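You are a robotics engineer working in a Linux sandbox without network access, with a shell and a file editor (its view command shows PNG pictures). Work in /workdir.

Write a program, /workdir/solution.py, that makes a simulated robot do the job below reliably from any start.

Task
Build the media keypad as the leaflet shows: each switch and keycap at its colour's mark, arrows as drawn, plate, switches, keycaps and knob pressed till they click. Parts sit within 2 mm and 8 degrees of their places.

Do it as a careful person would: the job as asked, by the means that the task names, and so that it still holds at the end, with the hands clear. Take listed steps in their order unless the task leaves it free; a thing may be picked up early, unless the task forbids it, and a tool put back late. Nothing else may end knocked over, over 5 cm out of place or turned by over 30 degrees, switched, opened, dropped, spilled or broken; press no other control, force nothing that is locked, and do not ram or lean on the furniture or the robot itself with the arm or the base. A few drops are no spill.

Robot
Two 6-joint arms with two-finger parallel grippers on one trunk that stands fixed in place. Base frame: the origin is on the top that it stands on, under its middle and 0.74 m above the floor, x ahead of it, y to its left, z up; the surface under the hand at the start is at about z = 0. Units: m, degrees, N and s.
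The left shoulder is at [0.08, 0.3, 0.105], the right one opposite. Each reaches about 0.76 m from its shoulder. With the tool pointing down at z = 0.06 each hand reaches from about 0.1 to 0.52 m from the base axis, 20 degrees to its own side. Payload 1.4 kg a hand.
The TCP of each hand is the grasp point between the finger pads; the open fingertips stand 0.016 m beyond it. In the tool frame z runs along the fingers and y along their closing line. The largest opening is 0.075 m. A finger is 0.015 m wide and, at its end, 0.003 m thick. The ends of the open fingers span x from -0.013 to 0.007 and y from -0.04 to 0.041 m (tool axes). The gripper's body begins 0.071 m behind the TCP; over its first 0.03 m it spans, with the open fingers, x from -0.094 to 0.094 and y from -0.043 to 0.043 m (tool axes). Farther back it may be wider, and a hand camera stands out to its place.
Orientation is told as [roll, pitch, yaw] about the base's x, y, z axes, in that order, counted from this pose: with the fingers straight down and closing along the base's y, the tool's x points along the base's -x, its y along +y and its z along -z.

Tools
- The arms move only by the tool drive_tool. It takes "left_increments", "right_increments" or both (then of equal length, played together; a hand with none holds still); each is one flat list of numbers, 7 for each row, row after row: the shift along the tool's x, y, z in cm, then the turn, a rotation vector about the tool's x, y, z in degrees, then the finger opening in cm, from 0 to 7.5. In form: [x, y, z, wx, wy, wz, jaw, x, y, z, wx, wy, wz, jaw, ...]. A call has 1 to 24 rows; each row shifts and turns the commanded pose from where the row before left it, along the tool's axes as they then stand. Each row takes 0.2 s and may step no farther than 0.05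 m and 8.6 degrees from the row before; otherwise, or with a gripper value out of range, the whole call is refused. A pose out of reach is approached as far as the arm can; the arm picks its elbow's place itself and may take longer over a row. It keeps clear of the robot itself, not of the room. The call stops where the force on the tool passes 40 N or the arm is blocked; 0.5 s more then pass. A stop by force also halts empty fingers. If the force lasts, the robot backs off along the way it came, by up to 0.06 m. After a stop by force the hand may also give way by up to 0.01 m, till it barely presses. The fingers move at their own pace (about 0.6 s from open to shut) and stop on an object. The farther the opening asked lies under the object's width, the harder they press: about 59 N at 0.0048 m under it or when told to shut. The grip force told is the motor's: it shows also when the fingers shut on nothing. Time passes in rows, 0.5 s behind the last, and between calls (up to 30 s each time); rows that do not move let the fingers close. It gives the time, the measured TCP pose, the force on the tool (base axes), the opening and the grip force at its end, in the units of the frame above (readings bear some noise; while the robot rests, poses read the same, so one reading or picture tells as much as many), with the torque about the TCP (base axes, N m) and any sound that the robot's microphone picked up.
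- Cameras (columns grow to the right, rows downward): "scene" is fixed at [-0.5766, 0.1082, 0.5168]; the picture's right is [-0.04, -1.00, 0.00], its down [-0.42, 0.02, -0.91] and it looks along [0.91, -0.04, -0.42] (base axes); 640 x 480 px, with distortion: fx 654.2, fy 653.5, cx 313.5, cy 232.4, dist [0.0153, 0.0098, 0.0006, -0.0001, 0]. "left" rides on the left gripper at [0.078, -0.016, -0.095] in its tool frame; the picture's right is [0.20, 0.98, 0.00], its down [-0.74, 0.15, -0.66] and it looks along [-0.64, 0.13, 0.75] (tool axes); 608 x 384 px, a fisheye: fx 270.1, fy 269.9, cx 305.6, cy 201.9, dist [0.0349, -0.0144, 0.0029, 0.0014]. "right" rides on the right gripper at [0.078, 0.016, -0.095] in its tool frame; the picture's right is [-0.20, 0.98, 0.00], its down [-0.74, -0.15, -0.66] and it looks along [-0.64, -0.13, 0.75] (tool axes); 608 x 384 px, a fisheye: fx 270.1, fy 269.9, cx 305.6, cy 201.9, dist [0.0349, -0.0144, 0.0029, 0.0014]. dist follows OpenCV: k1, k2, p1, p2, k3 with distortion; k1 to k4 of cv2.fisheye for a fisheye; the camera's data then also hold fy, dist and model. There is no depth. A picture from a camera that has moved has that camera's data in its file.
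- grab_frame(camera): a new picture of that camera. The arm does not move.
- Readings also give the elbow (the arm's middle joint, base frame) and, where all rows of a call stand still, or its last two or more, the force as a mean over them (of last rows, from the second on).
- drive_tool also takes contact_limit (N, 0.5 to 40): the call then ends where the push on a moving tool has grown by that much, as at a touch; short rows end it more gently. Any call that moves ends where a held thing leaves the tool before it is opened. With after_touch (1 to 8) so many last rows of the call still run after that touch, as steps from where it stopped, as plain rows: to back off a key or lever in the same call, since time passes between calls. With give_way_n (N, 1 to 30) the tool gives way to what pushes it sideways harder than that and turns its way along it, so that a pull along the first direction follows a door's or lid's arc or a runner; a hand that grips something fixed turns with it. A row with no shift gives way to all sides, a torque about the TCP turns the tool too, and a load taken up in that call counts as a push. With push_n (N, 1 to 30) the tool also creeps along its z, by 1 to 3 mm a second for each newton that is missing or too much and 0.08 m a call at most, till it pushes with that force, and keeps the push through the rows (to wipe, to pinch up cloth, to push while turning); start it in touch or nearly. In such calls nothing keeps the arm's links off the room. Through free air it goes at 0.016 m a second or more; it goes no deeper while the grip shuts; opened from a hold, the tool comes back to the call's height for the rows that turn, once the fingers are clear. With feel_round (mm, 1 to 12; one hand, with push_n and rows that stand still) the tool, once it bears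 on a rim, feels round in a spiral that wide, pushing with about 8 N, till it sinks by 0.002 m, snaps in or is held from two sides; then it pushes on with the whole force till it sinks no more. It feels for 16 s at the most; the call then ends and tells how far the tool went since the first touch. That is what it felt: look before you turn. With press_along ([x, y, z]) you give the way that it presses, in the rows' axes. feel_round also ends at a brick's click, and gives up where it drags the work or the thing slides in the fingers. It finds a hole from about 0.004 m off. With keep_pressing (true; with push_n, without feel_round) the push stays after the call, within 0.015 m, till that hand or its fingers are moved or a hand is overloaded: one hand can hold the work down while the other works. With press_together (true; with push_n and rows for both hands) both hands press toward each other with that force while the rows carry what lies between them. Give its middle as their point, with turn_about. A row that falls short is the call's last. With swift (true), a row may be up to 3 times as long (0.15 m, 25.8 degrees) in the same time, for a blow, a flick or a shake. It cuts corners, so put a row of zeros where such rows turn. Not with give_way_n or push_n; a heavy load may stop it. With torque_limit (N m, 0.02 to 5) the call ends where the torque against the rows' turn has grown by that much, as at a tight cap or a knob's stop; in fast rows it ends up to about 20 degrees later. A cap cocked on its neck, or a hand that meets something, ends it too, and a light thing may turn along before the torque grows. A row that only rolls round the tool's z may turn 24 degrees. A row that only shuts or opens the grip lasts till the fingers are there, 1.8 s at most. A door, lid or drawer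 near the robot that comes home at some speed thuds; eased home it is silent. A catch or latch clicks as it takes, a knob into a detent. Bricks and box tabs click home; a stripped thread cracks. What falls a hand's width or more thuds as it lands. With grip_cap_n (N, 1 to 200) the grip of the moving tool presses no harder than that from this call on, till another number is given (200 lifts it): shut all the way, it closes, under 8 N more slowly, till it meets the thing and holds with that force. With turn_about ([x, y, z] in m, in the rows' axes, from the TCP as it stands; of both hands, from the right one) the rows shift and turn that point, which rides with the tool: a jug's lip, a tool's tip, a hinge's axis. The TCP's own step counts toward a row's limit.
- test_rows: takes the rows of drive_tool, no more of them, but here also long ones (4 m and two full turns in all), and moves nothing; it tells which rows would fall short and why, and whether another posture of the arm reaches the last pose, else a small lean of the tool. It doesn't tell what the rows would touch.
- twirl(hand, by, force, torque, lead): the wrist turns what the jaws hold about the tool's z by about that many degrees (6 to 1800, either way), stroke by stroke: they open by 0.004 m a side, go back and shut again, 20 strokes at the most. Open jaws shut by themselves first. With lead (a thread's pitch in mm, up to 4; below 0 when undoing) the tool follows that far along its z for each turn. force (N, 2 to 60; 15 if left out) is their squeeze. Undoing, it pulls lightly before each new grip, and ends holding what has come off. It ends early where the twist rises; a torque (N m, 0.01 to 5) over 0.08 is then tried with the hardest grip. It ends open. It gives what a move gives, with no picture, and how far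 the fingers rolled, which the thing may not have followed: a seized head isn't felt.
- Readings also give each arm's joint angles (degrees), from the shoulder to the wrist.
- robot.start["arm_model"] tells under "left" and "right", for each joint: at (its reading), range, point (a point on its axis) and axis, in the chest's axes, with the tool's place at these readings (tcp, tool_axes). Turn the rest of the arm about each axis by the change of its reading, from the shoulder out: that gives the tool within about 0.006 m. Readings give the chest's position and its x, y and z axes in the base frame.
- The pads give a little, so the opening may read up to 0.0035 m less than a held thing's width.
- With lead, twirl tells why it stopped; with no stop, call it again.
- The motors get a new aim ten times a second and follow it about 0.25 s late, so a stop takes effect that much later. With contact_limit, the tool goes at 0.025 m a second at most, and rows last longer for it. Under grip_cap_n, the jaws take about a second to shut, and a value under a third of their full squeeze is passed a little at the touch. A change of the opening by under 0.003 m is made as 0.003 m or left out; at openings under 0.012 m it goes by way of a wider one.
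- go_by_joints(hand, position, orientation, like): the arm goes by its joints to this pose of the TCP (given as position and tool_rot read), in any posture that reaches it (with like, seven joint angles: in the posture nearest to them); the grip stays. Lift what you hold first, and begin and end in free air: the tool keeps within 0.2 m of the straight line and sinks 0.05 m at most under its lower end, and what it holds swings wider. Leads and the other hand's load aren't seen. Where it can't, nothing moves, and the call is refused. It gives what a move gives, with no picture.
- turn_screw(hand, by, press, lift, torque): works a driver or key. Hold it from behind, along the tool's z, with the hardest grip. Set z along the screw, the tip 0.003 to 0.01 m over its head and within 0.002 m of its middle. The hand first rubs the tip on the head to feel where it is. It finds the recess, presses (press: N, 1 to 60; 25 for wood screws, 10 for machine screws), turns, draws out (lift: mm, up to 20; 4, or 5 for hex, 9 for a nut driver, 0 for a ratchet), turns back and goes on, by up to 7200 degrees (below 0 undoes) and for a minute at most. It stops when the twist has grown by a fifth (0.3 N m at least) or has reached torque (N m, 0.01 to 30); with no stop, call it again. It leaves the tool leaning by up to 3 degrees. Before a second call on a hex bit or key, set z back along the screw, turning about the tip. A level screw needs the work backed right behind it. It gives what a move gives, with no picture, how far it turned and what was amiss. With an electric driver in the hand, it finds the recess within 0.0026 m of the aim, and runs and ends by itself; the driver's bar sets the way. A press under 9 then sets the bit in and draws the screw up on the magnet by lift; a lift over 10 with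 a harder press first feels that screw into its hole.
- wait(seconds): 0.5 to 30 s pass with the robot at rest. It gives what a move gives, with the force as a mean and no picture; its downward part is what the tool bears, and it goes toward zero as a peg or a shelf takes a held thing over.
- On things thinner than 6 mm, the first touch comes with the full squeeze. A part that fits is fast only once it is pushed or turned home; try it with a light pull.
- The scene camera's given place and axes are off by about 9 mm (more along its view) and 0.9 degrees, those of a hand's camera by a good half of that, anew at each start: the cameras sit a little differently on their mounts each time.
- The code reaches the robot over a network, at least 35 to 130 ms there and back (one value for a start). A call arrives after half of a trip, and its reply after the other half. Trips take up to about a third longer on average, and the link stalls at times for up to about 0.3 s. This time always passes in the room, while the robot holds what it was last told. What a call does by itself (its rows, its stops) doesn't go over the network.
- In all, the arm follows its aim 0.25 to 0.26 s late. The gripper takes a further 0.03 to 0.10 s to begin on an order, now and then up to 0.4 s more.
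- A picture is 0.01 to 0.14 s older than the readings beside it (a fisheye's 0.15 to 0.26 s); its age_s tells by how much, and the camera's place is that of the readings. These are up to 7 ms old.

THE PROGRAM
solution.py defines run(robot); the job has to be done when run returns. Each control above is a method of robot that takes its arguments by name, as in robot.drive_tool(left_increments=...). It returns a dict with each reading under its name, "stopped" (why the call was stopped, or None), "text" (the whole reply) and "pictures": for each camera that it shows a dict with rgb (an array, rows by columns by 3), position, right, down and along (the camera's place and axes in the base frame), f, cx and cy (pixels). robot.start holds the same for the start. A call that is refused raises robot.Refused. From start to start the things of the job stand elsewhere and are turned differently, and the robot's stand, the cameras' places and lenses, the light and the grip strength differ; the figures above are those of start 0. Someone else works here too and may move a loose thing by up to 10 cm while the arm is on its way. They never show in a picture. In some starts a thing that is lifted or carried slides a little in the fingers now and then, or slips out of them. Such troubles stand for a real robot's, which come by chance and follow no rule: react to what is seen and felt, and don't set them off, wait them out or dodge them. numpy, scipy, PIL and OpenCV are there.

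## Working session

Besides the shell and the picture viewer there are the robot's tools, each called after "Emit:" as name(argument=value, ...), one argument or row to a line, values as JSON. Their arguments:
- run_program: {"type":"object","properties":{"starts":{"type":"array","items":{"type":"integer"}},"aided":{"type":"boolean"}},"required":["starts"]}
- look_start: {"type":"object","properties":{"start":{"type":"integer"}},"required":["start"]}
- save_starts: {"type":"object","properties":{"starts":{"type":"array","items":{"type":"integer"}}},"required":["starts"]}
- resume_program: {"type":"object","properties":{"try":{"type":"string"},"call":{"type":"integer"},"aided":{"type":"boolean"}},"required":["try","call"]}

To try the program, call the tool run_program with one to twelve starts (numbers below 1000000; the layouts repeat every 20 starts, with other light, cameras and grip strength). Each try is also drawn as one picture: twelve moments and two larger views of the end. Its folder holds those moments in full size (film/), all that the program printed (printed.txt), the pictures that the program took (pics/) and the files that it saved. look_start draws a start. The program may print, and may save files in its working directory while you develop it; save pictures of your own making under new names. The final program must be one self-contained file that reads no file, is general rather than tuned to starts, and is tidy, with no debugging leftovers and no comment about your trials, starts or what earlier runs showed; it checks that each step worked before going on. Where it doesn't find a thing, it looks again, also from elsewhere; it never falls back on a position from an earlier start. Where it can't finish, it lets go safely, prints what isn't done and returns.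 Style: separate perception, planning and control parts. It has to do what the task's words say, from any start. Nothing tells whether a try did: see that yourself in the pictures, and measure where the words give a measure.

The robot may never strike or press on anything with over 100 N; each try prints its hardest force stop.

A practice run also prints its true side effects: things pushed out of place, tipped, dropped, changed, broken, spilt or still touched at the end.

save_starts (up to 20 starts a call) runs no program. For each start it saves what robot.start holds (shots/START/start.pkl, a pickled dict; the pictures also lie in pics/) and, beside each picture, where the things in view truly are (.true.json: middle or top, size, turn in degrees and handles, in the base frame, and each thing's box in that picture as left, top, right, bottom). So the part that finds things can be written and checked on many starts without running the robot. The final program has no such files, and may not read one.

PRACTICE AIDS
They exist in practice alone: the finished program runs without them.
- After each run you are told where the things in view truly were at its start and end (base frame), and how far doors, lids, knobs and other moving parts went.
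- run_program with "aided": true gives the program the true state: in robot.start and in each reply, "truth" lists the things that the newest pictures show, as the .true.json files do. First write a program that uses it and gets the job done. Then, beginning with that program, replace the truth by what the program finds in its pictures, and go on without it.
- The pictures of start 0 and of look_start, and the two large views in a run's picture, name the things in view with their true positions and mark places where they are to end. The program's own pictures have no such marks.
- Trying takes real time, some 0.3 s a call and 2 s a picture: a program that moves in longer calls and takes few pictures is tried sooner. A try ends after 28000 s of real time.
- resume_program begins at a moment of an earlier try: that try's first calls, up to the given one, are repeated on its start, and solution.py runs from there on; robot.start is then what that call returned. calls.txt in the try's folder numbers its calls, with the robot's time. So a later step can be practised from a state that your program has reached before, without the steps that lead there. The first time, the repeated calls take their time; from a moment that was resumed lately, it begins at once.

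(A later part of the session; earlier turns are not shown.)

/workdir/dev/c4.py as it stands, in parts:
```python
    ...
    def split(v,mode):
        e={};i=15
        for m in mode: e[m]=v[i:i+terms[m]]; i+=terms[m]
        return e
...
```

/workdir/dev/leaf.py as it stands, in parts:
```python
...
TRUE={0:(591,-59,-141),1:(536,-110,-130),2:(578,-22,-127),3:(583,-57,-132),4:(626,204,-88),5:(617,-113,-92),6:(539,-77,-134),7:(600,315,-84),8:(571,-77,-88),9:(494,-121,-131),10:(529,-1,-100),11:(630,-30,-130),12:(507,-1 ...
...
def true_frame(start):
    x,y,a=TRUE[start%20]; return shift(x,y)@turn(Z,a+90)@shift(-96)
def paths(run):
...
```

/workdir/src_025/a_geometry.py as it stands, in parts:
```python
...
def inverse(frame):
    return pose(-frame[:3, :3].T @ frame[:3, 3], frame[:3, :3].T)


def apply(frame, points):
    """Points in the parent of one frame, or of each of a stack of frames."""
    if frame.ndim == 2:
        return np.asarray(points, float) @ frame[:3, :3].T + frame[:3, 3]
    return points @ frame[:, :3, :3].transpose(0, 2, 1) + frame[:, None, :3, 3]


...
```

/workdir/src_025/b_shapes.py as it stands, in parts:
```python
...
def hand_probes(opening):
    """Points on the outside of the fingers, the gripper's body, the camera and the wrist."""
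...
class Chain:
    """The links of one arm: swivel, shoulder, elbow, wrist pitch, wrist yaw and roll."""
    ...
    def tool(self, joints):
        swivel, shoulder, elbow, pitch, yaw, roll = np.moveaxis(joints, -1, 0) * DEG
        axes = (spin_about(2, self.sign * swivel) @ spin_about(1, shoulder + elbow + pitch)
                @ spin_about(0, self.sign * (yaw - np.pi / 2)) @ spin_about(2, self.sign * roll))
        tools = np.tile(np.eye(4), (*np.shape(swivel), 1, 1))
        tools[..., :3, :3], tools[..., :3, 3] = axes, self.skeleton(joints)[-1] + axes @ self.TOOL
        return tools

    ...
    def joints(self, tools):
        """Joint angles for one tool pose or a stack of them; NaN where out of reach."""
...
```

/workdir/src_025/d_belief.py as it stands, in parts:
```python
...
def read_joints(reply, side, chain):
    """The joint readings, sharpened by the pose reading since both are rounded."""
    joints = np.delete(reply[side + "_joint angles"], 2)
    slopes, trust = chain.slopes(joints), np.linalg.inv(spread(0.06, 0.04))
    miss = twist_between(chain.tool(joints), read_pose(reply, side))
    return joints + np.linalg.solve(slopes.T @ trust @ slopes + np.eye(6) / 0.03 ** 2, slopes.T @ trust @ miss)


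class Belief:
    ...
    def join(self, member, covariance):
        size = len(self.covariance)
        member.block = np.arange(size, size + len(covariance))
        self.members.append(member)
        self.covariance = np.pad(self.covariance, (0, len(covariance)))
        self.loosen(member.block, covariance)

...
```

View /workdir/v/a.png

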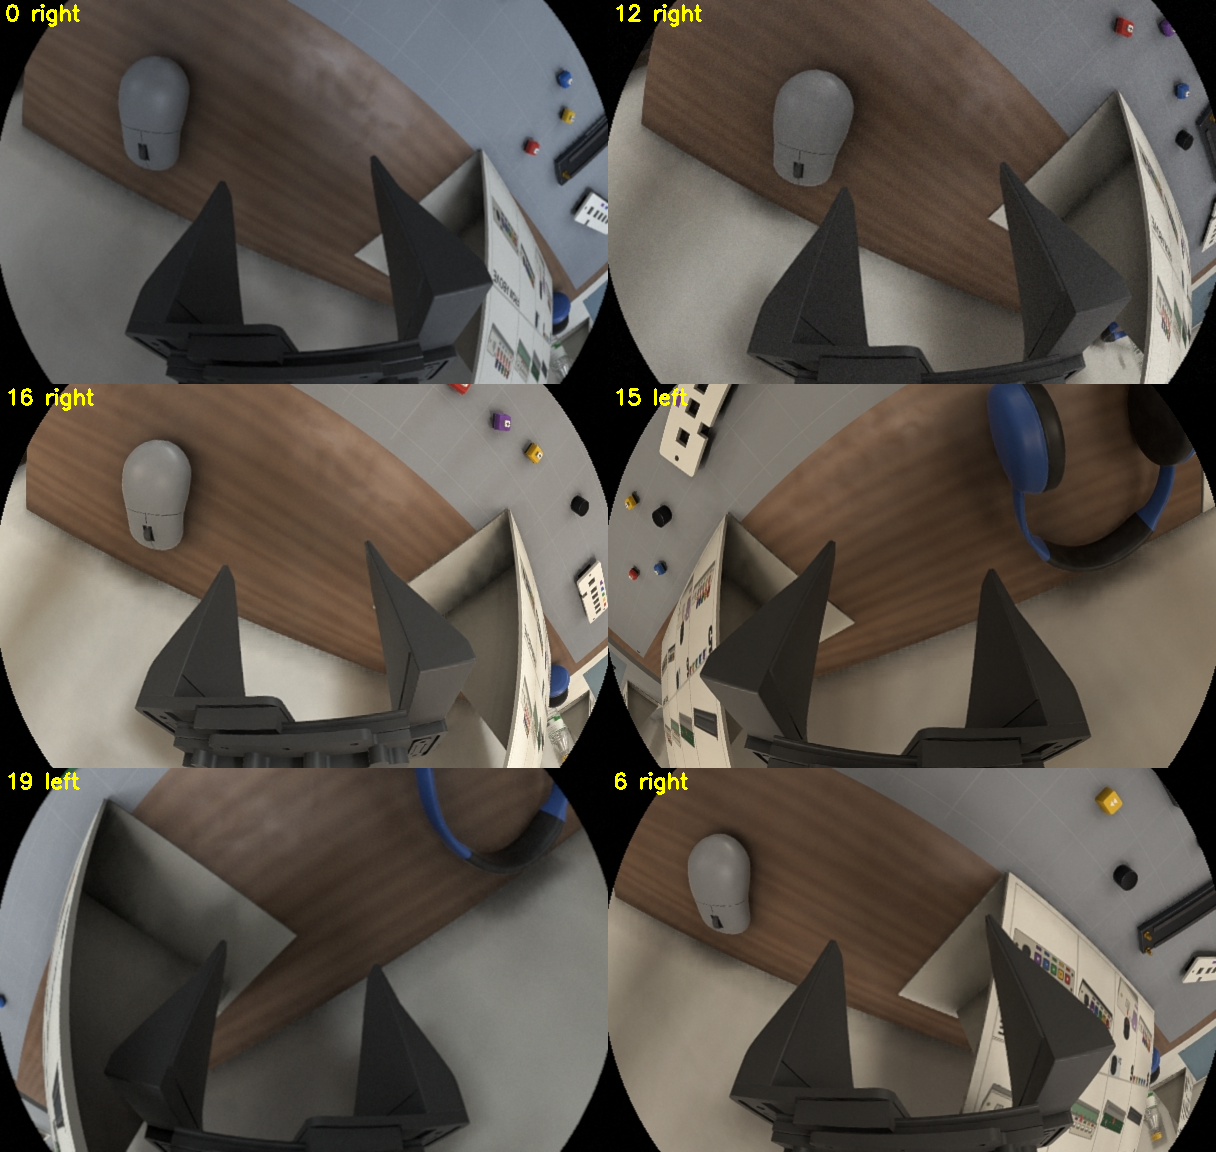

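View /workdir/v/b.png

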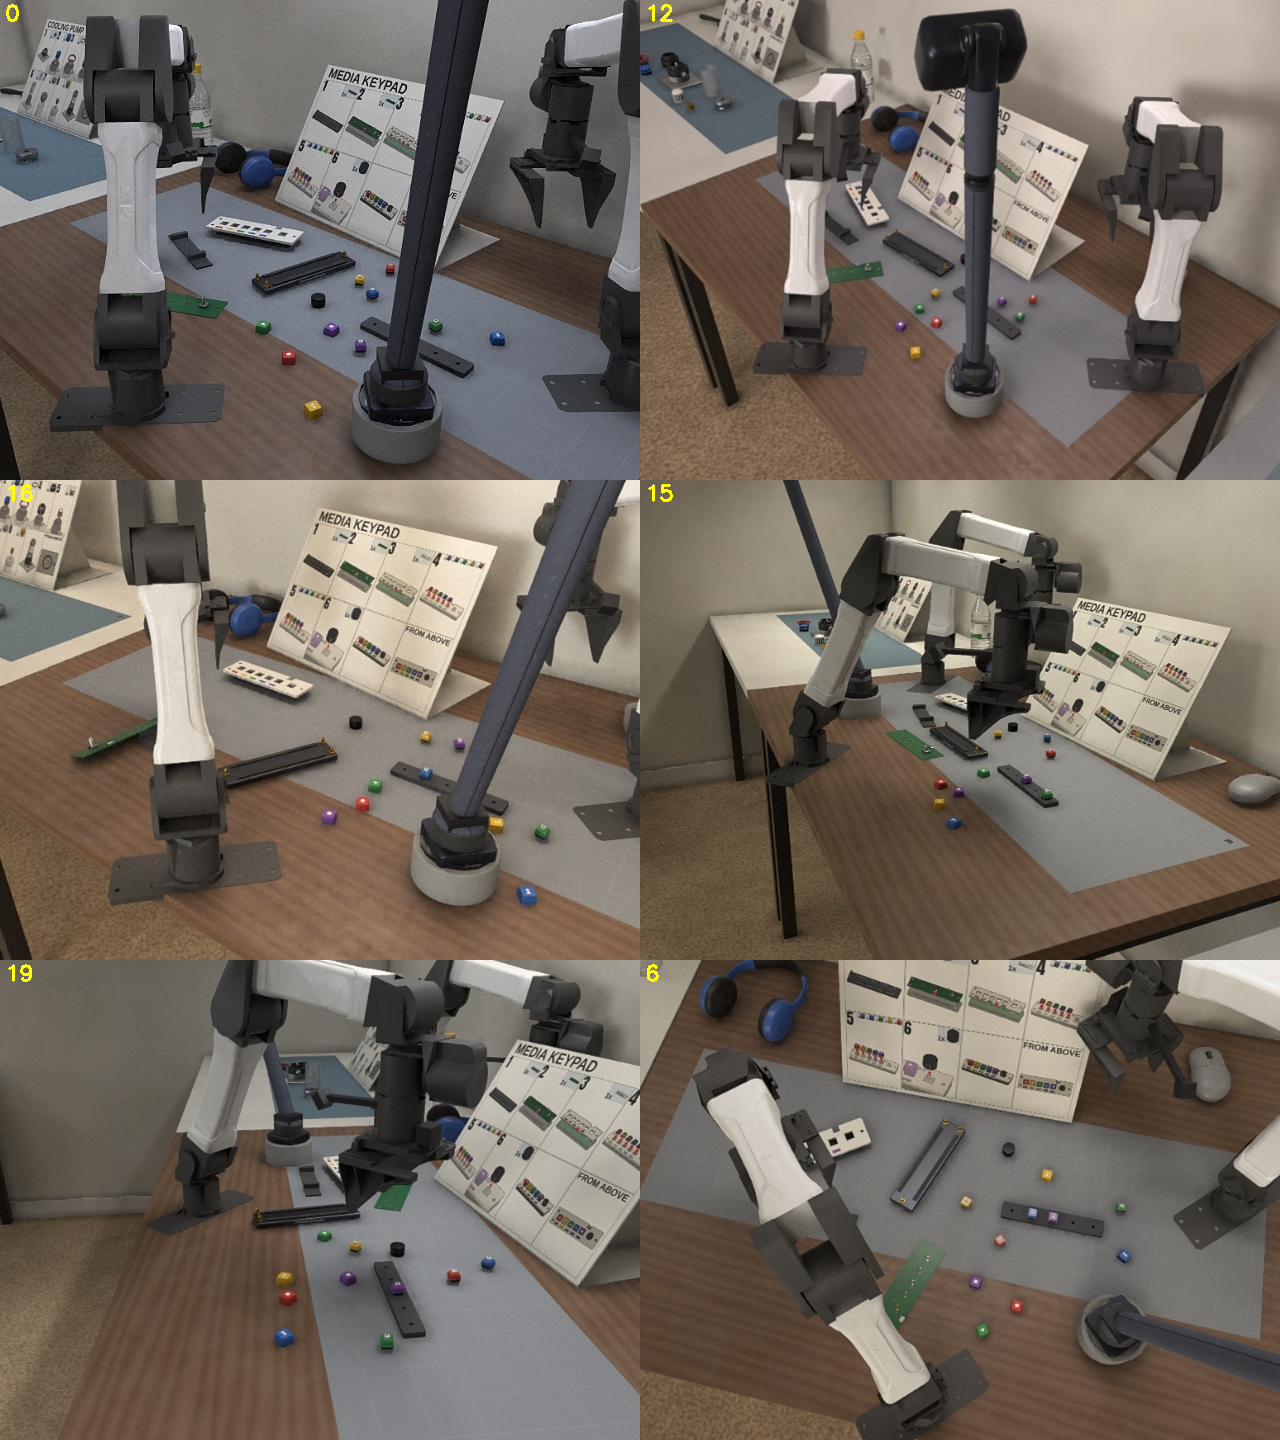

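```bash
cd /workdir/dev; cat > t_a.py <<'E'
from leaf import *
np.set_printoptions(precision=0,suppress=True,linewidth=200)
for run in ('023_start99','024_start119','025_start139'):
    F=inverse(true_frame(19)); print(run)
    for k,T,w in paths(run)['left']:
        if k>30: break
        p=apply(F,apply(T,hand_probes(75)))
        # distance to sheet
        u=(p[:,0]-0.5*p[:,2])/1.118; s=(0.5*p[:,0]+p[:,2])/1.118
        d=np.sqrt(u**2+(np.abs(p[:,1])-210).clip(0)**2+(s-296).clip(0)**2); i=d.argmin()
        if d[i]<45: print(' ',k,'d %.0f'%d[i],'u %.0f'%u[i],'probe',hand_probes(75)[i],'at',p[i],'q',Chain('left').joints(T))
E
python t_a.py; python - <<'E'
import cv2,numpy as np,glob
fs=sorted(glob.glob('/workdir/runs/025_start139/pics/*_left.png'))[:6]
ims=[]
for f in fs:
    im=cv2.imread(f); cv2.putText(im,f.split('/')[-1],(5,20),0,.7,(0,255,255),2); ims.append(im)
cv2.imwrite('/workdir/v/a.png',np.vstack([np.hstack(ims[i:i+2]) for i in (0,2,4)]))
E
```

```text
023_start99
  1 d 6 u 5 probe [  -8.  -36. -140.] at [138. 206. 266.] q [12. 23. 77. 81. 90. 12.]
  2 d 3 u 2 probe [  7. -62. -71.] at [104. 213. 203.] q [12. 22. 77. 83. 90. 12.]
  5 d 1 u 1 probe [  7. -62. -71.] at [105. 210. 208.] q [12. 23. 75. 84. 90. 12.]
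  5 d 1 u -1 probe [  7. -62. -71.] at [105. 209. 214.] q [12. 23. 73. 86. 90. 12.]
  5 d 3 u 3 probe [  7. -62. -54.] at [105. 208. 204.] q [12. 24. 70. 88. 90. 12.]
  5 d 3 u 3 probe [  7. -62. -54.] at [108. 202. 210.] q [12. 24. 68. 88. 90. 12.]
  5 d 2 u 2 probe [  7. -62. -54.] at [110. 196. 217.] q [12. 25. 66. 88. 90. 12.]
  6 d 1 u 1 probe [  7. -51. -25.] at [103. 193. 204.] q [15. 22. 66. 86. 88. 13.]
  6 d 1 u 1 probe [-13. -42.  -4.] at [103. 170. 204.] q [17. 19. 66. 83. 87. 15.]
  6 d 28 u -28 probe [ -4. -38.  16.] at [ 70. 178. 204.] q [21. 15. 67. 83. 85. 16.]
  6 d 0 u 0 probe [-16.  38.   3.] at [113. 210. 225.] q [24. 10. 69. 82. 82. 17.]
  6 d 29 u -29 probe [-41.  43. -25.] at [104. 212. 275.] q [27.  5. 71. 82. 80. 17.]
  12 d 44 u -25 probe [-4. 40. 16.] at [ 82. 246. 219.] q [ 28. -13.  93.  70.  76. -13.]
  12 d 41 u -29 probe [-54.  44. -40.] at [103. 239. 271.] q [ 27. -11.  95.  72.  78. -11.]
  12 d 34 u -24 probe [-94.  45. -71.] at [120. 222. 294.] q [ 25. -10.  97.  73.  81.  -8.]
  12 d 28 u -5 probe [-94.  45. -71.] at [134. 234. 279.] q [ 24. -10.  98.  75.  84.  -5.]
  13 d 34 u -0 probe [-94.  30. -71.] at [133. 244. 267.] q [ 22.  -9. 100.  77.  86.  -3.]
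  13 d 41 u -4 probe [-94.  15. -71.] at [127. 251. 261.] q [ 21. -10. 101.  78.  88.  -1.]
  14 d 44 u -21 probe [-110.    0. -103.] at [122. 244. 291.] q [ 20. -10. 102.  79.  90.   0.]
  15 d 44 u -21 probe [-110.    0. -103.] at [122. 244. 291.] q [ 20. -10. 102.  79.  90.   0.]
024_start119
  1 d 4 u 4 probe [  7. -62. -71.] at [107. 205. 204.] q [12. 22. 76. 82. 90. 12.]
  2 d 3 u -1 probe [  7. -62. -71.] at [104. 213. 209.] q [12. 21. 77. 83. 90. 12.]
  5 d 1 u -1 probe [  7. -62. -71.] at [106. 209. 214.] q [12. 22. 74. 85. 90. 12.]
  5 d 4 u 4 probe [  7. -62. -54.] at [106. 208. 203.] q [12. 23. 72. 87. 90. 12.]
  5 d 1 u 1 probe [  7. -62. -54.] at [106. 207. 211.] q [12. 23. 69. 88. 90. 12.]
  5 d 0 u 0 probe [  7. -62. -54.] at [109. 201. 217.] q [12. 24. 67. 88. 90. 12.]
  5 d 0 u -0 probe [  7. -62. -54.] at [112. 194. 224.] q [12. 24. 64. 88. 90. 12.]
  6 d 3 u -3 probe [-17. -57. -54.] at [117. 191. 240.] q [13. 18. 69. 86. 89. 12.]
  6 d 0 u 0 probe [-66. -46. -54.] at [132. 187. 263.] q [14. 11. 75. 87. 88. 10.]
  6 d 30 u -26 probe [-66. -46. -54.] at [113. 221. 284.] q [14.  2. 81. 87. 87.  7.]
  11 d 40 u -12 probe [-94. -15. -71.] at [125. 247. 275.] q [ 15. -13. 103.  72.  90. -11.]
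  11 d 37 u -15 probe [-94. -15. -71.] at [118. 244. 269.] q [ 17. -11. 102.  75.  90.  -5.]
  11 d 40 u -6 probe [-94.   0. -71.] at [125. 250. 262.] q [ 19. -10. 101.  77.  90.  -1.]
  11 d 43 u -20 probe [-110.    0. -103.] at [122. 244. 289.] q [ 20. -10. 102.  79.  90.   0.]
  12 d 45 u -9 probe [-94.   0. -71.] at [120. 254. 259.] q [ 20. -10. 101.  79.  90.   0.]
  13 d 45 u -9 probe [-94.   0. -71.] at [120. 254. 259.] q [ 20. -10. 101.  79.  90.   0.]
  15 d 44 u -21 probe [-94. -15. -71.] at [106. 249. 259.] q [ 21.  -9. 101.  81.  90.   7.]
  15 d 42 u -20 probe [-94. -15. -71.] at [107. 247. 258.] q [ 22.  -8. 100.  81.  90.  14.]
  15 d 41 u -20 probe [-94. -15. -71.] at [106. 246. 258.] q [ 23.  -8. 100.  81.  90.  20.]
  15 d 40 u -20 probe [-94. -15. -71.] at [106. 245. 257.] q [24. -7. 99. 82. 90. 25.]
  15 d 39 u -27 probe [-110.  -15. -103.] at [114. 234. 289.] q [26. -7. 99. 82. 90. 31.]
  15 d 38 u -27 probe [-110.  -15. -103.] at [114. 234. 288.] q [27. -6. 98. 82. 90. 37.]
  15 d 38 u -27 probe [-110.  -15. -103.] at [112. 234. 286.] q [29. -6. 98. 82. 90. 44.]
  15 d 38 u -33 probe [-94. -30. -71.] at [ 89. 228. 252.] q [30. -5. 98. 82. 90. 51.]
  15 d 38 u -34 probe [-94. -30. -71.] at [ 87. 228. 250.] q [32. -4. 97. 82. 90. 57.]
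  15 d 39 u -37 probe [-110.  -30. -103.] at [ 99. 224. 281.] q [33. -3. 97. 82. 90. 64.]
  15 d 41 u -38 probe [-110.  -30. -103.] at [ 98. 225. 279.] q [34. -3. 97. 82. 90. 70.]
  15 d 42 u -42 probe [-94. -45. -71.] at [ 76. 215. 246.] q [36. -2. 96. 82. 90. 76.]
  15 d 43 u -42 probe [-94. -45. -71.] at [ 75. 217. 244.] q [37. -2. 96. 82. 90. 81.]
  15 d 43 u -42 probe [-94. -45. -71.] at [ 74. 219. 243.] q [38. -1. 96. 83. 90. 86.]
  15 d 45 u -43 probe [-94. -45. -71.] at [ 72. 223. 241.] q [39. -0. 95. 83. 90. 94.]
025_start139
  1 d 5 u 5 probe [  7. -62. -71.] at [105. 206. 200.] q [12. 22. 77. 81. 90. 12.]
  2 d 3 u -0 probe [  7. -62. -71.] at [102. 213. 206.] q [12. 21. 78. 82. 90. 12.]
  5 d 1 u -1 probe [  7. -62. -71.] at [104. 209. 211.] q [12. 22. 75. 84. 90. 12.]
  5 d 4 u -4 probe [  7. -62. -71.] at [104. 209. 217.] q [12. 23. 73. 86. 90. 12.]
  5 d 0 u 0 probe [  7. -62. -54.] at [104. 209. 207.] q [12. 23. 70. 88. 90. 12.]
  5 d 0 u -0 probe [  7. -62. -54.] at [107. 203. 214.] q [12. 24. 68. 88. 90. 12.]
  5 d 1 u -1 probe [  7. -62. -54.] at [109. 197. 221.] q [12. 24. 65. 88. 90. 12.]
  6 d 3 u 3 probe [  7. -51. -25.] at [104. 199. 202.] q [14. 21. 67. 86. 89. 13.]
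  6 d 0 u -0 probe [  7. -44.  -4.] at [ 96. 197. 191.] q [17. 18. 69. 84. 89. 14.]
  6 d 9 u -9 probe [ -4. -38.  16.] at [ 84. 195. 187.] q [19. 14. 71. 83. 88. 15.]
  6 d 26 u 26 probe [-54.  44. -40.] at [157. 210. 256.] q [22. 10. 74. 83. 87. 15.]
  6 d 13 u 5 probe [-54.  44. -40.] at [139. 221. 268.] q [24.  5. 77. 82. 86. 13.]
  6 d 28 u -15 probe [-54.  44. -40.] at [122. 233. 278.] q [27.  0. 79. 82. 85. 12.]
  6 d 44 u -25 probe [-54.  44. -40.] at [115. 245. 285.] q [27. -4. 83. 81. 84. 10.]
  11 d 42 u -24 probe [-94.  45. -71.] at [107. 245. 269.] q [ 26. -16. 107.  73.  87. -23.]
  11 d 40 u -15 probe [-94.  45. -71.] at [117. 246. 267.] q [ 25. -15. 106.  73.  87. -18.]
  11 d 40 u -7 probe [-94.  45. -71.] at [125. 249. 265.] q [ 25. -14. 106.  74.  88. -13.]
  11 d 43 u 1 probe [-94.  45. -71.] at [133. 253. 263.] q [ 24. -13. 105.  75.  88.  -9.]
  11 d 44 u -5 probe [-94.  30. -71.] at [125. 254. 261.] q [ 23. -13. 104.  75.  88.  -6.]
  11 d 45 u -11 probe [-94.  15. -71.] at [117. 254. 259.] q [ 22. -12. 104.  76.  89.  -3.]
  11 d 45 u -13 probe [-94.   0. -71.] at [114. 253. 258.] q [ 21. -10. 102.  78.  90.  -0.]
  11 d 44 u -19 probe [-110.    0. -103.] at [124. 244. 292.] q [ 20. -10. 102.  79.  90.   0.]
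  12 d 44 u -22 probe [-110.    0. -103.] at [121. 244. 291.] q [ 20. -10. 102.  79.  90.   0.]
  13 d 44 u -22 probe [-110.    0. -103.] at [121. 244. 291.] q [ 20. -10. 102.  79.  90.   0.]
  15 d 43 u -21 probe [-110.    0. -103.] at [121. 242. 291.] q [ 21. -10. 102.  79.  90.   2.]
  15 d 41 u -20 probe [-110.    0. -103.] at [122. 241. 290.] q [ 22.  -9. 101.  80.  90.   7.]
  15 d 39 u -19 probe [-110.    0. -103.] at [123. 240. 288.] q [ 23.  -8. 101.  80.  90.  15.]
  15 d 39 u -18 probe [-110.    0. -103.] at [123. 240. 287.] q [ 24.  -8. 100.  80.  90.  20.]
  15 d 38 u -29 probe [-110.  -15. -103.] at [111. 232. 287.] q [ 25.  -7. 100.  81.  90.  26.]
  15 d 37 u -28 probe [-110.  -15. -103.] at [111. 231. 285.] q [27. -7. 99. 81. 90. 32.]
  15 d 36 u -28 probe [-110.  -15. -103.] at [111. 232. 284.] q [28. -6. 99. 81. 90. 38.]
  15 d 36 u -28 probe [-110.  -15. -103.] at [110. 233. 283.] q [29. -5. 99. 81. 90. 44.]
  15 d 37 u -28 probe [-110.  -15. -103.] at [110. 234. 281.] q [30. -5. 98. 82. 90. 50.]
  15 d 37 u -35 probe [-110.  -30. -103.] at [101. 223. 280.] q [32. -4. 98. 82. 90. 57.]
  15 d 38 u -35 probe [-110.  -30. -103.] at [100. 225. 279.] q [33. -3. 97. 82. 90. 63.]
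  15 d 39 u -35 probe [-110.  -30. -103.] at [ 99. 227. 277.] q [34. -3. 97. 83. 90. 69.]
  15 d 40 u -39 probe [-94. -45. -71.] at [ 79. 218. 245.] q [35. -2. 96. 83. 90. 75.]
  15 d 40 u -40 probe [-110.  -45. -103.] at [ 94. 218. 275.] q [36. -2. 96. 83. 90. 81.]
  15 d 41 u -40 probe [-110.  -45. -103.] at [ 93. 221. 274.] q [37. -1. 96. 84. 90. 86.]
  15 d 44 u -41 probe [-94. -45. -71.] at [ 75. 225. 240.] q [39. -0. 95. 84. 90. 94.]
  24 d 37 u -28 probe [-94.  45. -71.] at [ 82. 234. 225.] q [ 34.  -7. 105.  77.  88.  -7.]
  24 d 29 u -16 probe [-110.   45. -103.] at [111. 234. 259.] q [ 29.  -8. 106.  77.  89.  -5.]
  24 d 38 u -7 probe [-110.   30. -103.] at [122. 248. 260.] q [ 25. -10. 108.  78.  89.  -3.]
```

```bash
cd /workdir/dev; cat >> leaf.py <<'E'
def sheet_distance(start,T,opening=75):
    p=apply(inverse(true_frame(start))@T,hand_probes(opening))
    u=(p[...,0]-0.5*p[...,2])/1.118; s=(0.5*p[...,0]+p[...,2])/1.118
    return np.sqrt(u**2+(np.abs(p[...,1])-210).clip(0)**2+(s-296).clip(0)**2).min(-1)
E
cat > t_a.py <<'E'
from leaf import *
np.set_printoptions(precision=0,suppress=True,linewidth=200)
for run in sorted(glob.glob('/workdir/runs/02[2-5]_*'),key=lambda r:int(r.split('start')[1])%20):
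    run=run.split('/')[-1]; st=int(run.split('start')[1]); txt=''
    for s,P in paths(run).items():
        ks=np.array([p[0] for p in P]); D=np.array([sheet_distance(st,p[1],p[2]*1000) for p in P])
        near=sorted(set(ks[D<20])); groups=[]
        for k in near:
            if groups and k-groups[-1][-1]<6: groups[-1].append(k)
            else: groups.append([k])
        txt+=''.join(' %s%d-%d:%.0f'%(s[0],g[0],g[-1],D[np.isin(ks,g)].min()) for g in groups)
    if txt: print(run.ljust(13),'%2d'%(st%20),txt)
print()
for st in range(20):
    d=pickle.load(open(f'/workdir/shots/{st}/start.pkl','rb')); txt=''
    for s in ('left','right'):
        ch=Chain(s); q=read_joints(d,s,ch); path=np.linspace(q,Chain.PARKED,30)
        D=sheet_distance(st,ch.tool(path)); txt+=f' {s[0]} {q} {D[0]:.0f}>{D.min():.0f}>{D[-1]:.0f}'.ljust(50)
    print(st,TRUE[st][2]+90,txt)
E
python t_a.py
```

```text
024_start100   0  r820-822:4 r844-846:10 r859-861:9 r873-875:9 r898-900:10 r917-919:8 r930-932:7 r952-954:8 r974-976:7 r1013-1015:1
025_start120   0  l700-700:17
024_start101   1  r3-3:20
023_start81    1  r3-3:20
024_start125   5  r283-284:12
025_start126   6  r3-3:10
022_start66    6  r3-4:10
022_start48    8  r86-89:7 r620-628:16 r646-647:14
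025_start128   8  r653-654:12
024_start109   9  r190-192:10 r253-268:9 r602-602:17
023_start89    9  r189-197:6 r315-315:17
024_start89    9  r169-185:0 r303-303:19 r351-351:19
025_start130  10  r431-431:19 r448-448:14
023_start91   11  r4-4:16
025_start132  12  r540-540:20 r562-566:0
022_start72   12  l568-576:14 r6-6:4 r532-532:18 r558-558:17
023_start93   13  r3-4:14 r447-447:16
024_start113  13  r3-4:15
025_start135  15  r333-337:15
022_start75   15  r307-318:12
022_start77   17  l112-116:8 l625-626:8 r285-287:13 r449-451:19
024_start117  17  l92-92:19 l139-144:8 r478-480:18
024_start119  19  l1-6:0
023_start99   19  l1-6:0 r503-510:14
025_start139  19  l1-6:0 l177-186:0 r158-174:0

0 -51  l [ 0. 25. 75. 81. 90.  1.] 270>270>398           r [  1.   5. 100.  76.  90.   0.] 50>50>139      
1 -40  l [ 1. 25. 75. 81. 90.  1.] 240>240>388           r [ 11.   4. 100.  77.  90.  11.] 7>7>107        
2 -37  l [ 0. 25. 75. 81. 90.  0.] 208>208>364           r [  1.   5. 100.  77.  90.   1.] 70>70>165      
3 -42  l [ 0. 25. 77. 78. 90.  0.] 240>240>391           r [  0.   5. 100.  77.  90.   1.] 47>47>149      
4 2  l [ 0. 25. 76. 80. 90.  0.] 112>112>304           r [ 0. 26. 74. 82. 90.  0.] 274>274>400          
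5 -2  l [ 0. 25. 76. 80. 89.  1.] 192>192>344           r [ 0. 26. 74. 82. 90.  0.] 102>102>294          
6 -44  l [ 0. 25. 76. 79. 90.  1.] 230>230>376           r [11.  5. 99. 77. 90. 11.] 1>1>100              
7 6  l [ 0. 25. 76. 80. 90.  1.] 90>90>281             r [ 1. 26. 74. 82. 90.  0.] 372>372>468          
8 2  l [ 0. 25. 76. 80. 90.  0.] 133>133>281           r [ 0. 26. 73. 83. 90.  0.] 74>74>265            
9 -41  l [ 0. 26. 69. 86. 90.  1.] 239>239>368           r [  1. -21. 110.  61.  90.   1.] 28>28>65       
10 -10  l [ 0. 25. 76. 80. 90.  1.] 77>77>258             r [ 0. 26. 73. 82. 90.  0.] 41>41>196            
11 -40  l [ 0. 25. 76. 81. 90.  1.] 255>255>406           r [12. 26. 74. 82. 90. 12.] 8>8>204              
12 -42  l [ 0. 25. 75. 81. 90.  1.] 166>166>313           r [  1.   5. 100.  77.  90.   1.] 70>66>103      
13 -45.0  l [ 0. 25. 78. 77. 90.  1.] 255>255>403           r [12. 26. 74. 82. 90. 12.] 4>4>210              
14 10  l [ 0. 25. 75. 81. 90.  1.] 2>2>191               r [ 0. 26. 74. 82. 90.  1.] 187>187>310          
15 50  l [ 1.  4. 99. 77. 90.  1.] 53>53>136             r [ 0. 26. 74. 82. 90.  1.] 257>257>388          
16 -56  l [ 0. 25. 75. 81. 90.  0.] 263>263>378           r [  1.   5. 100.  77.  90.   1.] 69>69>130      
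17 -3  l [ 0. 26. 72. 83. 90.  0.] 83>83>269             r [ 0. 26. 72. 83. 90.  0.] 245>245>352          
18 0  l [ 0. 25. 76. 79. 90.  0.] 102>102>295           r [ 0. 26. 74. 82. 90.  0.] 317>317>423          
19 55  l [12. 25. 79. 77. 90. 12.] 17>13>101             r [ 0. 26. 73. 82. 90.  1.] 228>228>347          
```

```bash
cd /workdir; sed -n 109,246p src/b_shapes.py; cd dev; python raw.py 025_start131 left 110 172 | cut -c1-200
```

```text
@dataclass
class Design:
    """What the leaflet tells of a part, and how it is handled."""

    name: str
    solids: list
    tone: str               # the colour by which it is spotted
    seat: tuple = ()        # its origin in the keypad
    turns: tuple = (0,)     # the turns about its upright at which it looks the same
    rests: tuple = ()       # the other ways in which it may lie, as turns about its x and y
    widths: dict = None     # for each turn of the fingers about its upright, the width between them
    diagonal: float = 0     # its width across the corners, if it may be moved to a better place by them
    grip: tuple = ()        # the point that is gripped
    floor: float = 0        # how low the fingers may reach on it
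    rim: float = 0          # how high over its seat it is caught when the aim is off
    sunk: float = 0         # how high it seems to stand at most once it has gone in
    force: float = 0        # the hardest push (N) to make it click; none where it only lies in place
    crown: tuple = ()       # the point on which a fingertip may press it home
    clarity: float = 0      # the share of its outline that a picture must show for it to be recognised
    matt: list = None       # its shape for a fit in the hand, without the edges that fade as they mirror the plate
    reversible: bool = False    # whether it looks the same upside down

    def resting(self):
        """Its poses on a level top, upright first."""
        points = np.vstack([solid.vertices for solid in self.solids])
        frames = [turn(X, roll) @ turn(Y, pitch) for roll, pitch in ((0, 0), *self.rests)]
        return [shift(z=-apply(frame, points)[:, 2].min()) @ frame for frame in frames]

    def grasps(self):
        """Tool poses in its frame, with their widths. However the tool is pitched, it reaches to the floor."""
        ways = [(yaw, pitch, width) for yaw, width in self.widths.items() for pitch in range(-180, 180, 15)]
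        ways += [(yaw, pitch, self.diagonal) for yaw in range(45, 360, 90) for pitch in range(-30, 31, 15) if self.diagonal]
        for yaw, pitch, width in ways:
            slant = abs((pitch + 45) % 90 - 45) * DEG
            depth = (self.grip[2] - self.floor - 5.4 * np.sin(slant)) / np.cos(slant)
            axes = turn(Z, yaw) @ pose(rotation=POINTING_DOWN) @ turn(Y, pitch)
            yield shift(*self.grip) @ axes @ shift(-TIP_X, 0, depth - TIP_Z), width


def designs():
    """The case, then the other parts in the leaflet's order."""
    quarters = (0, 90, 180, 270)
    yield Design("keypad case", case_shape(), "black")
    yield Design("circuit board", board_shape(), "green", (0, 0, 15.4), rests=((0, 12), (0, -12), (0, 25), (0, -25)),
                 widths=dict.fromkeys(quarters, 12), grip=(KNOB_X, 0, 4.5), floor=2.8, rim=8.6, sunk=4.5)
    yield Design("switch plate", plate_shape(), "white", (0, 0, 17),
                 widths={0: 52, 180: 52}, grip=(0, 0, 2.5), floor=0.8, rim=7, sunk=3.2, force=32, crown=(0, 15, 5))
    for colour, x in KEY_X.items():
        yield Design(colour + " key switch", switch_shape(colour), colour, (x, 0, 14.44),
                     quarters, ((0, 99), (0, 31), (0, 78), (0, 137)),
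                     widths=dict.fromkeys(quarters, 15), diagonal=20, grip=(0, 0, 11.5), floor=9.4,
                     rim=4.6, sunk=1.5, force=20, crown=(0, 0, 18), clarity=0.71)
    for colour, x in KEY_X.items():
        yield Design(colour + " keycap", keycap_shape(colour), colour, (x, 0, 30.3),
                     quarters if colour in ("red", "purple") else (0,), ((97, 0), (-97, 0), (0, 97), (0, -97), (180, 0)),
                     widths=dict.fromkeys(quarters, 17.5), diagonal=23, grip=(0, 0, 5.5), floor=3.5,
                     rim=2.2, sunk=0.5, force=24, crown=(0, 0, CAP_TOP), clarity=0.86)
    twelfths = tuple(range(0, 360, 30))
    yield Design("volume knob", knob_shape(2.5), "black", (KNOB_X, 0, 24), twelfths, ((0, 90), (0, 180)),
                 widths=dict.fromkeys(twelfths, 21.3), grip=(0, 0, 7.5), floor=5,
                 rim=10.5, sunk=4, force=32, crown=(0, 0, 15), clarity=0.85, matt=knob_shape(None), reversible=True)


class Chain:
    """The links of one arm: swivel, shoulder, elbow, wrist pitch, wrist yaw and roll."""

    LOW = np.array([-148, -88, 2, -88, 2, -118.0])
    HIGH = np.array([173, 118, 175, 88, 178, 118.0])
    SHOULDER = np.array([20, 0, 105.0])
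    UPPER, FORE, BEND, WRIST = 264.0, 252.25, 13.77, 74.5
    TOOL = np.array([44, 0, 165.9])
    PARKED = np.array([0, -20, 115, 82, 90, 0.0])

    def __init__(self, side):
        self.sign = 1 if side == "right" else -1
        self.foot = np.array([60, -self.sign * 300.0, 0])

    def skeleton(self, joints):
        """Places of the shoulder, the elbow and the two wrist axes, for one set of joint angles or a stack."""
        swivel, shoulder, elbow, pitch = np.moveaxis(joints, -1, 0)[:4, ..., None] * DEG
        outward = np.cos(swivel) * X + self.sign * np.sin(swivel) * Y
        slopes = (shoulder, shoulder + elbow - self.BEND * DEG, shoulder + elbow + pitch)
        points = [self.foot + self.SHOULDER[0] * outward + self.SHOULDER[2] * Z]
        for length, slope in zip((self.UPPER, self.FORE, self.WRIST), slopes):
            points.append(points[-1] + length * (np.sin(slope) * outward + np.cos(slope) * Z))
        return points

    def tool(self, joints):
        swivel, shoulder, elbow, pitch, yaw, roll = np.moveaxis(joints, -1, 0) * DEG
        axes = (spin_about(2, self.sign * swivel) @ spin_about(1, shoulder + elbow + pitch)
                @ spin_about(0, self.sign * (yaw - np.pi / 2)) @ spin_about(2, self.sign * roll))
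        tools = np.tile(np.eye(4), (*np.shape(swivel), 1, 1))
        tools[..., :3, :3], tools[..., :3, 3] = axes, self.skeleton(joints)[-1] + axes @ self.TOOL
        return tools

    def slopes(self, joints, point=(0, 0, 0)):
        """Twist of a point of the tool per degree of each joint."""
        here, *nudged = self.tool(np.vstack([joints, joints + 0.01 * np.eye(6)])) @ pose(point)
        return np.array([twist_between(here, there) for there in nudged]).T / 0.01

    def joints(self, tools):
        """Joint angles for one tool pose or a stack of them; NaN where out of reach."""
        axes = tools[..., :3, :3]
        wrist = tools[..., :3, 3] - axes @ self.TOOL - self.foot
        swivel = np.arctan2(wrist[..., 1], wrist[..., 0])
        cos, sin = np.cos(swivel)[..., None], np.sin(swivel)[..., None]
        ahead = cos * axes[..., 0, :] + sin * axes[..., 1, :]
        aside = cos * axes[..., 1, :] - sin * axes[..., 0, :]
        slope = np.arctan2(ahead[..., 2], axes[..., 2, 2]) % (2 * np.pi)
        out = np.hypot(wrist[..., 0], wrist[..., 1]) - self.SHOULDER[0] - self.WRIST * np.sin(slope)
        up = wrist[..., 2] - self.SHOULDER[2] - self.WRIST * np.cos(slope)
        fold = (out ** 2 + up ** 2 - self.UPPER ** 2 - self.FORE ** 2) / (2 * self.UPPER * self.FORE)
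        fold = np.arccos(np.where(np.abs(fold) < 1, fold, np.nan))
        shoulder = np.arctan2(out, up) - np.arctan2(self.FORE * np.sin(fold), self.UPPER + self.FORE * np.cos(fold))
        elbow = fold + self.BEND * DEG
        yaw = np.pi / 2 - self.sign * np.arcsin(aside[..., 2].clip(-1, 1))
        roll = self.sign * np.arctan2(aside[..., 0], aside[..., 1])
        return np.stack([self.sign * swivel, shoulder, elbow, slope - shoulder - elbow, yaw, roll], -1) / DEG

    def margin(self, joints):
        """Degrees left to the nearest joint limit or to a stretched elbow."""
        low = np.maximum(self.LOW, (-180, -180, self.BEND + 12, -180, 0, -180))
        return np.nan_to_num(np.minimum(joints - low, self.HIGH - joints).min(-1), nan=-90)

    def clearance(self, joints, centres, radii, berth=0):
        """Room left between balls on the tool and the robot itself, with a berth round its pole and the other arm parked."""
        shoulder, elbow, wrist, _ = (point[:, None] for point in self.skeleton(joints))
        hand = apply(self.tool(joints), centres)
        balls = np.concatenate([hand, wrist, (2 * wrist + elbow) / 3], 1) * (1, -self.sign, 1)
        capsules = (((0, 0, 0), (0, 0, 22), 53 + berth), ((7, 0, 74), (-257, 0, 674), 23 + berth),
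                    ((65, 220, 40), (65, 380, 40), 32), ((65, -220, 40), (65, -380, 40), 32),
                    ((80, -300, 105), (-10, -300, 353), 65), ((210, -300, 160), (215, -300, 250), 80),
                    ((215, -300, 260), (215, -300, 400), 130))
        room = np.min([distance_to_segment(balls, np.array(start), np.array(end)) - radius
                       for start, end, radius in capsules], axis=0) - np.r_[radii, 40, 35]
        return np.minimum(room.min(1), (distance_to_segment(hand, shoulder, elbow) - radii - 43).min(1))


110 24 q [ 96.9  42.8  57.8  86.3 119.6 101.8] lead [ 0.2  0.1  0.3 -0.4  0.5  0.4] tip [  59.2 -133.2   59.4] F [1.1, 5.6, -2.2] w 50.8 cl [23.9]
111 1 q [ 99.   44.1  57.4  84.9 119.6 103.6] lead [ 0.1  0.6 -0.6 -0.  -0.1  0.2] tip [  41.7 -140.9   50.9] F [1.8, 3.2, -0.5] w 50.8 cl [18.8]
112 -1 q [ 99.   44.   58.2  84.1 119.4 103.5] lead [ 0.1 -0.6  0.4 -0.3  0.1 -0.2] tip [  41.7 -140.8   48. ] F [0.5, -2.0, -0.5] w 50.8 cl [18.1]
113 1 q [ 98.9  44.1  58.2  84.1 119.4 103.5] lead [ 0.1 -0.7  0.4 -0.3  0.1 -0.2] tip [  42.1 -140.8   47.6] F [-0.6, -1.5, -0.2] w 50.8 cl [17.7]
115 4 q [ 99.2  44.4  64.5  77.3 119.5 103.6] lead [ 0.1  0.5  0.3 -0.1  0.4  0. ] tip [  40.3 -141.6   17.5] F [0.7, -0.9, 1.4] w 50.8 cl [11.5]
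116 5 q [ 99.   44.6  64.4  77.5 119.6 103.6] lead [ 0.2  1.7  0.5 -0.3  0.3 -0. ] tip [  41.7 -141.2   16.7] F [-0.5, 2.4, 2.8] w 50.8 cl [10.7]
117 1 q [ 99.   44.4  64.4  77.5 119.6 103.6] lead [ 0.1  0.2 -0.   0.  -0.   0. ] tip [  42.1 -141.5   17.8] F [-0.6, -2.2, 0.8] w 50.8 cl [10.7]
118 1 q [ 99.1  44.4  64.4  77.6 119.6 103.7] lead [-0.   0.1 -0.  -0.1  0.  -0.1] tip [  41.4 -141.    17.6] F [0.3, -1.2, -0.8] w 59.8 cl [7.8]
119 5 q [ 98.9  44.1  56.5  86.1 119.6 103.5] lead [-0.  -0.4 -0.8  0.5  0.  -0.1] tip [  43.  -139.4   55.2] F [-0.3, 0.7, -1.1] w 59.8 cl [17.]
120 1 q [ 98.9  44.1  56.4  86.1 119.6 103.5] lead [-0.  -0.4 -0.8  0.5  0.  -0.1] tip [  43.  -139.5   55.3] F [-0.2, 0.5, -1.1] w 59.8 cl [17.]
122 1 q [ 98.9  44.1  56.3  86.2 119.6 103.5] lead [-0.  -0.4 -0.6  0.4  0.  -0.1] tip [  42.9 -139.7   56.1] F [-0.6, 1.3, -0.4] w 65.8 cl [14.6]
123 24 q [ 96.1  24.   32.5  80.4  90.1 -38.3] lead [-0.1  0.2  0.8 -0.7 -0.1 -0.2] tip [  40.9 -147.8  320. ] F [-0.5, 0.4, 0.9] w 65.8 cl [63.9]
124 11 q [ 98.   41.5  61.2  79.1  89.9 -78.4] lead [0.3 0.6 0.  0.3 0.4 0.3] tip [  43.7 -132.1   51.9] F [0.7, -1.9, 1.6] w 65.8 cl [18.4]
125 -1 q [ 97.9  41.6  61.   79.4  89.8 -78.1] lead [ 0.   0.4 -0.5  0.1 -0.2  0. ] tip [  44.3 -131.    52.2] F [0.6, 1.4, -0.2] w 65.8 cl [19.1]
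126 1 q [ 97.9  41.6  61.   79.5  89.8 -78.1] lead [ 0.   0.3 -0.5  0.1 -0.2  0. ] tip [  44.5 -130.9   52.1] F [0.4, 2.2, -1.6] w 65.8 cl [19.1]
128 3 q [ 98.   41.7  65.3  74.3  89.8 -78.5] lead [ 0.1 -0.4  0.5 -0.4 -0.  -0.3] tip [  42.9 -134.5   32.2] F [-0.5, 1.4, -0.6] w 65.8 cl [13.7]
129 1 q [ 98.1  41.7  65.3  74.3  89.8 -78.5] lead [ 0.1 -0.3  0.4 -0.4 -0.  -0.3] tip [  42.8 -134.4   32.3] F [-0.7, -0.1, -0.5] w 65.8 cl [13.8]
131 3 q [ 98.3  41.8  68.9  70.5  89.8 -78.5] lead [-0.   0.6  0.2 -0.5  0.1 -0.4] tip [  40.9 -133.7   15.8] F [0.1, 1.5, 0.2] w 65.8 cl [8.3]
132 1 q [ 98.3  41.8  68.9  70.5  89.8 -78.5] lead [ 0.   0.6  0.2 -0.5  0.1 -0.4] tip [  41.1 -133.7   15.9] F [0.0, 0.5, 1.0] w 65.8 cl [8.2]
134 -2 q [ 98.1  41.9  68.9  70.5  89.8 -78.6] lead [-0.  0. -0.  0. -0. -0.] tip [  42.5 -133.9   15.1] F [0.1, 5.7, 1.4] w 65.8 cl [7.1]
135 1 q [ 98.2  41.9  68.8  70.6  89.8 -78.6] lead [-0.1  0.  -0.  -0.  -0.  -0. ] tip [  41.8 -133.8   15.3] F [0.5, 3.3, 0.9] w 65.8 cl [7.6]
136 4 q [ 98.2  41.7  64.3  75.3  90.1 -78.7] lead [-0.2 -1.2 -1.2  1.6 -0.3 -0.1] tip [  42.6 -135.    36.6] F [-0.6, 0.2, -0.6] w 65.8 cl [13.6]
137 -1 q [ 98.1  41.8  64.6  74.9  89.9 -78.7] lead [ 0.  -0.5  0.5 -0.3 -0.1 -0.2] tip [  42.8 -135.2   34.9] F [0.0, -3.0, 0.4] w 65.8 cl [13.2]
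138 24 q [63.  16.3 88.5 77.6 90.3 20.3] lead [-0.1 -0.6  0.3  0.   0.1  0.4] tip [179.8  32.2 100.1] F [-0.3, 0.9, -0.3] w 65.8 cl [104.3]
139 3 q [58.9 13.3 91.1 77.9 90.5 32. ] lead [-0.2 -0.7  0.5  0.  -0.1  0.5] tip [187.3  45.3 104.6] F [1.5, -2.1, 0.5] w 65.8 cl [125.3]
140 -1 q [59.  13.5 91.  78.3 90.5 31.9] lead [-0.   0.2 -0.3  0.1  0.1  0. ] tip [186.5  46.1 104.5] F [-0.9, 2.1, -2.6] w 65.8 cl [125.3]
141 1 q [59.  13.5 91.1 78.2 90.5 32. ] lead [-0.   0.2 -0.3  0.1  0.1 -0. ] tip [186.5  45.9 104.4] F [-0.9, 0.8, -1.3] w 65.8 cl [125.1]
143 24 q [ 95.3  40.   62.1  79.6  90.  -71. ] lead [ 0.2  0.6 -0.1 -0.3 -0.2 -0.2] tip [  64.  -121.6   59.2] F [0.1, 4.2, -1.5] w 65.8 cl [27.9]
144 2 q [ 97.9  42.3  59.7  79.7  90.  -78.3] lead [ 0.2  0.2  0.2 -0.3 -0.2 -0.3] tip [  44.2 -134.9   52.6] F [1.0, 3.1, -0.9] w 65.8 cl [16.]
145 -1 q [ 97.8  42.2  59.6  79.9  89.9 -78.2] lead [-0.1  0.3 -0.3  0.3 -0.3 -0. ] tip [  44.9 -134.5   53.4] F [-0.1, -1.9, -0.4] w 65.8 cl [16.2]
146 1 q [ 97.8  42.3  59.6  79.9  89.9 -78.2] lead [ 0.   0.3 -0.3  0.2 -0.3 -0. ] tip [  45.6 -134.3   53.3] F [0.2, 1.5, -0.4] w 65.8 cl [16.1]
148 3 q [ 97.9  41.7  65.1  74.4  89.7 -78.5] lead [ 0.1 -0.9  0.5 -0.4 -0.3 -0.3] tip [  43.6 -134.8   32.6] F [-0.4, -4.1, 0.5] w 65.8 cl [13.1]
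149 1 q [ 97.9  41.7  65.1  74.4  89.7 -78.5] lead [ 0.1 -0.9  0.5 -0.4 -0.3 -0.3] tip [  43.7 -134.8   32.6] F [-0.2, -2.4, -0.1] w 65.8 cl [13.1]
151 3 q [ 98.2  41.8  68.5  70.9  89.6 -78.4] lead [ 0.1  0.   0.5 -0.9 -0.1 -0.5] tip [  41.1 -133.6   17. ] F [-1.4, -1.4, 1.1] w 65.8 cl [8.5]
152 1 q [ 98.2  41.8  68.5  70.9  89.6 -78.4] lead [ 0.1  0.   0.5 -0.9 -0.1 -0.5] tip [  41.1 -133.6   16.9] F [0.1, -1.9, 1.4] w 65.8 cl [8.4]
154 -2 q [ 98.2  41.9  68.7  70.6  89.7 -78.4] lead [ 0.   0.  -0.1  0.1  0.  -0. ] tip [  41.5 -134.    15.7] F [-0.4, -0.7, 1.9] w 65.8 cl [7.7]
155 1 q [ 98.2  41.9  68.7  70.6  89.7 -78.4] lead [ 0.   0.  -0.1  0.1  0.  -0. ] tip [  41.5 -134.    15.7] F [0.1, -0.6, 2.2] w 65.8 cl [7.7]
156 4 q [ 98.1  41.5  64.1  75.6  89.7 -78.7] lead [-0.1 -0.9 -1.8  2.   0.  -0. ] tip [  42.2 -134.4   38.3] F [-0.2, -0.5, -1.5] w 65.8 cl [14.4]
157 -1 q [ 98.   41.6  64.2  75.2  89.7 -78.7] lead [ 0.1 -0.4  0.5 -0.1  0.1 -0.2] tip [  42.6 -135.8   37.5] F [-0.8, -2.7, 0.9] w 65.8 cl [12.8]
158 24 q [63.6 24.2 77.9 80.2 90.3 20.9] lead [-0.3 -0.8  0.4  0.1 -0.1  0.3] tip [192.   -0.2  99.1] F [0.5, 0.2, -0.7] w 65.8 cl [74.5]
159 4 q [59.4 22.1 79.6 80.8 90.3 32.7] lead [-0.2 -0.8  0.4  0.  -0.1  0.4] tip [203.7  10.8 104.7] F [1.3, -2.2, 0.5] w 65.8 cl [96.7]
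160 -1 q [59.5 22.2 79.6 80.8 90.5 32.6] lead [ 0.1  0.1 -0.2  0.3  0.1 -0.1] tip [203.9  11.  104.3] F [-0.9, 1.0, -0.5] w 65.8 cl [96.7]
161 1 q [59.5 22.1 79.6 80.8 90.5 32.6] lead [ 0.   0.1 -0.2  0.3  0.1 -0.1] tip [203.5  10.9 104.4] F [-0.1, 0.4, -0.3] w 65.8 cl [96.4]
163 -2 q [103.8  47.5  56.3  85.4 116.4 -58.9] lead [-0.   0.1 -0.2  0.1 -0.   0. ] tip [  75.  -124.2   70.1] F [0.4, -0.1, 0.4] w 65.8 cl [29.2]
164 -1 q [103.6  47.5  56.2  85.4 116.3 -58.7] lead [ 0.1 -0.1  0.2 -0.1 -0.1  0.1] tip [  75.8 -124.3   70. ] F [-0.9, -2.9, -0.1] w 65.8 cl [29.9]
165 -2 q [104.4  47.1  51.5  86.5 116.9 -63.2] lead [ 0.   0.  -0.1  0.1  0.   0. ] tip [  69.3 -141.    92.6] F [1.9, 4.9, -1.0] w 65.8 cl [28.8]
166 -1 q [104.2  47.   51.6  86.5 116.9 -63.3] lead [ 0.1 -0.1 -0.1 -0.1 -0.2 -0.1] tip [  70.8 -140.6   92.7] F [-0.8, -1.6, 0.2] w 65.8 cl [28.7]
167 24 q [104.9  46.5  46.9  87.1 118.3 -57.1] lead [ 0.2  0.5  0.3 -0.3 -0.1 -0.6] tip [  64.5 -149.5  116.6] F [2.6, 5.9, -1.7] w 65.8 cl [24.7]
168 -2 q [104.8  46.4  47.6  86.7 118.3 -58.8] lead [-0.   0.1 -0.1  0.1 -0.  -0. ] tip [  65.1 -150.   114.2] F [0.2, -0.7, 1.7] w 65.8 cl [24.2]
169 -1 q [104.6  46.3  48.2  85.9 118.1 -59.2] lead [ 0.2 -0.6  0.5 -0.2 -0.  -0.2] tip [  66.6 -151.2  112. ] F [-0.6, -5.2, 0.7] w 65.8 cl [23.]
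170 1 q [104.6  46.3  48.2  85.9 118.1 -59.2] lead [ 0.2 -0.6  0.5 -0.2 -0.  -0.2] tip [  66.4 -151.3  111.9] F [-0.9, -3.8, 1.3] w 65.8 cl [22.9]
171 24 q [ 17.2 -14.8 106.   73.4  94.5 -12.1] lead [-0.3  0.  -0.   0.6 -0.4  0.2] tip [280.4 256.8 158. ] F [1.4, -1.1, 2.0] w 65.8 cl [61.8]
172 6 q [  0.  -20.5 115.   82.   90.1   0.1] lead [-0.2 -0.2  0.4  0.2 -0.3  0.2] tip [206.4 300.2 134.6] F [0.1, -0.3, 0.8] w 65.8 cl [27.3]
```

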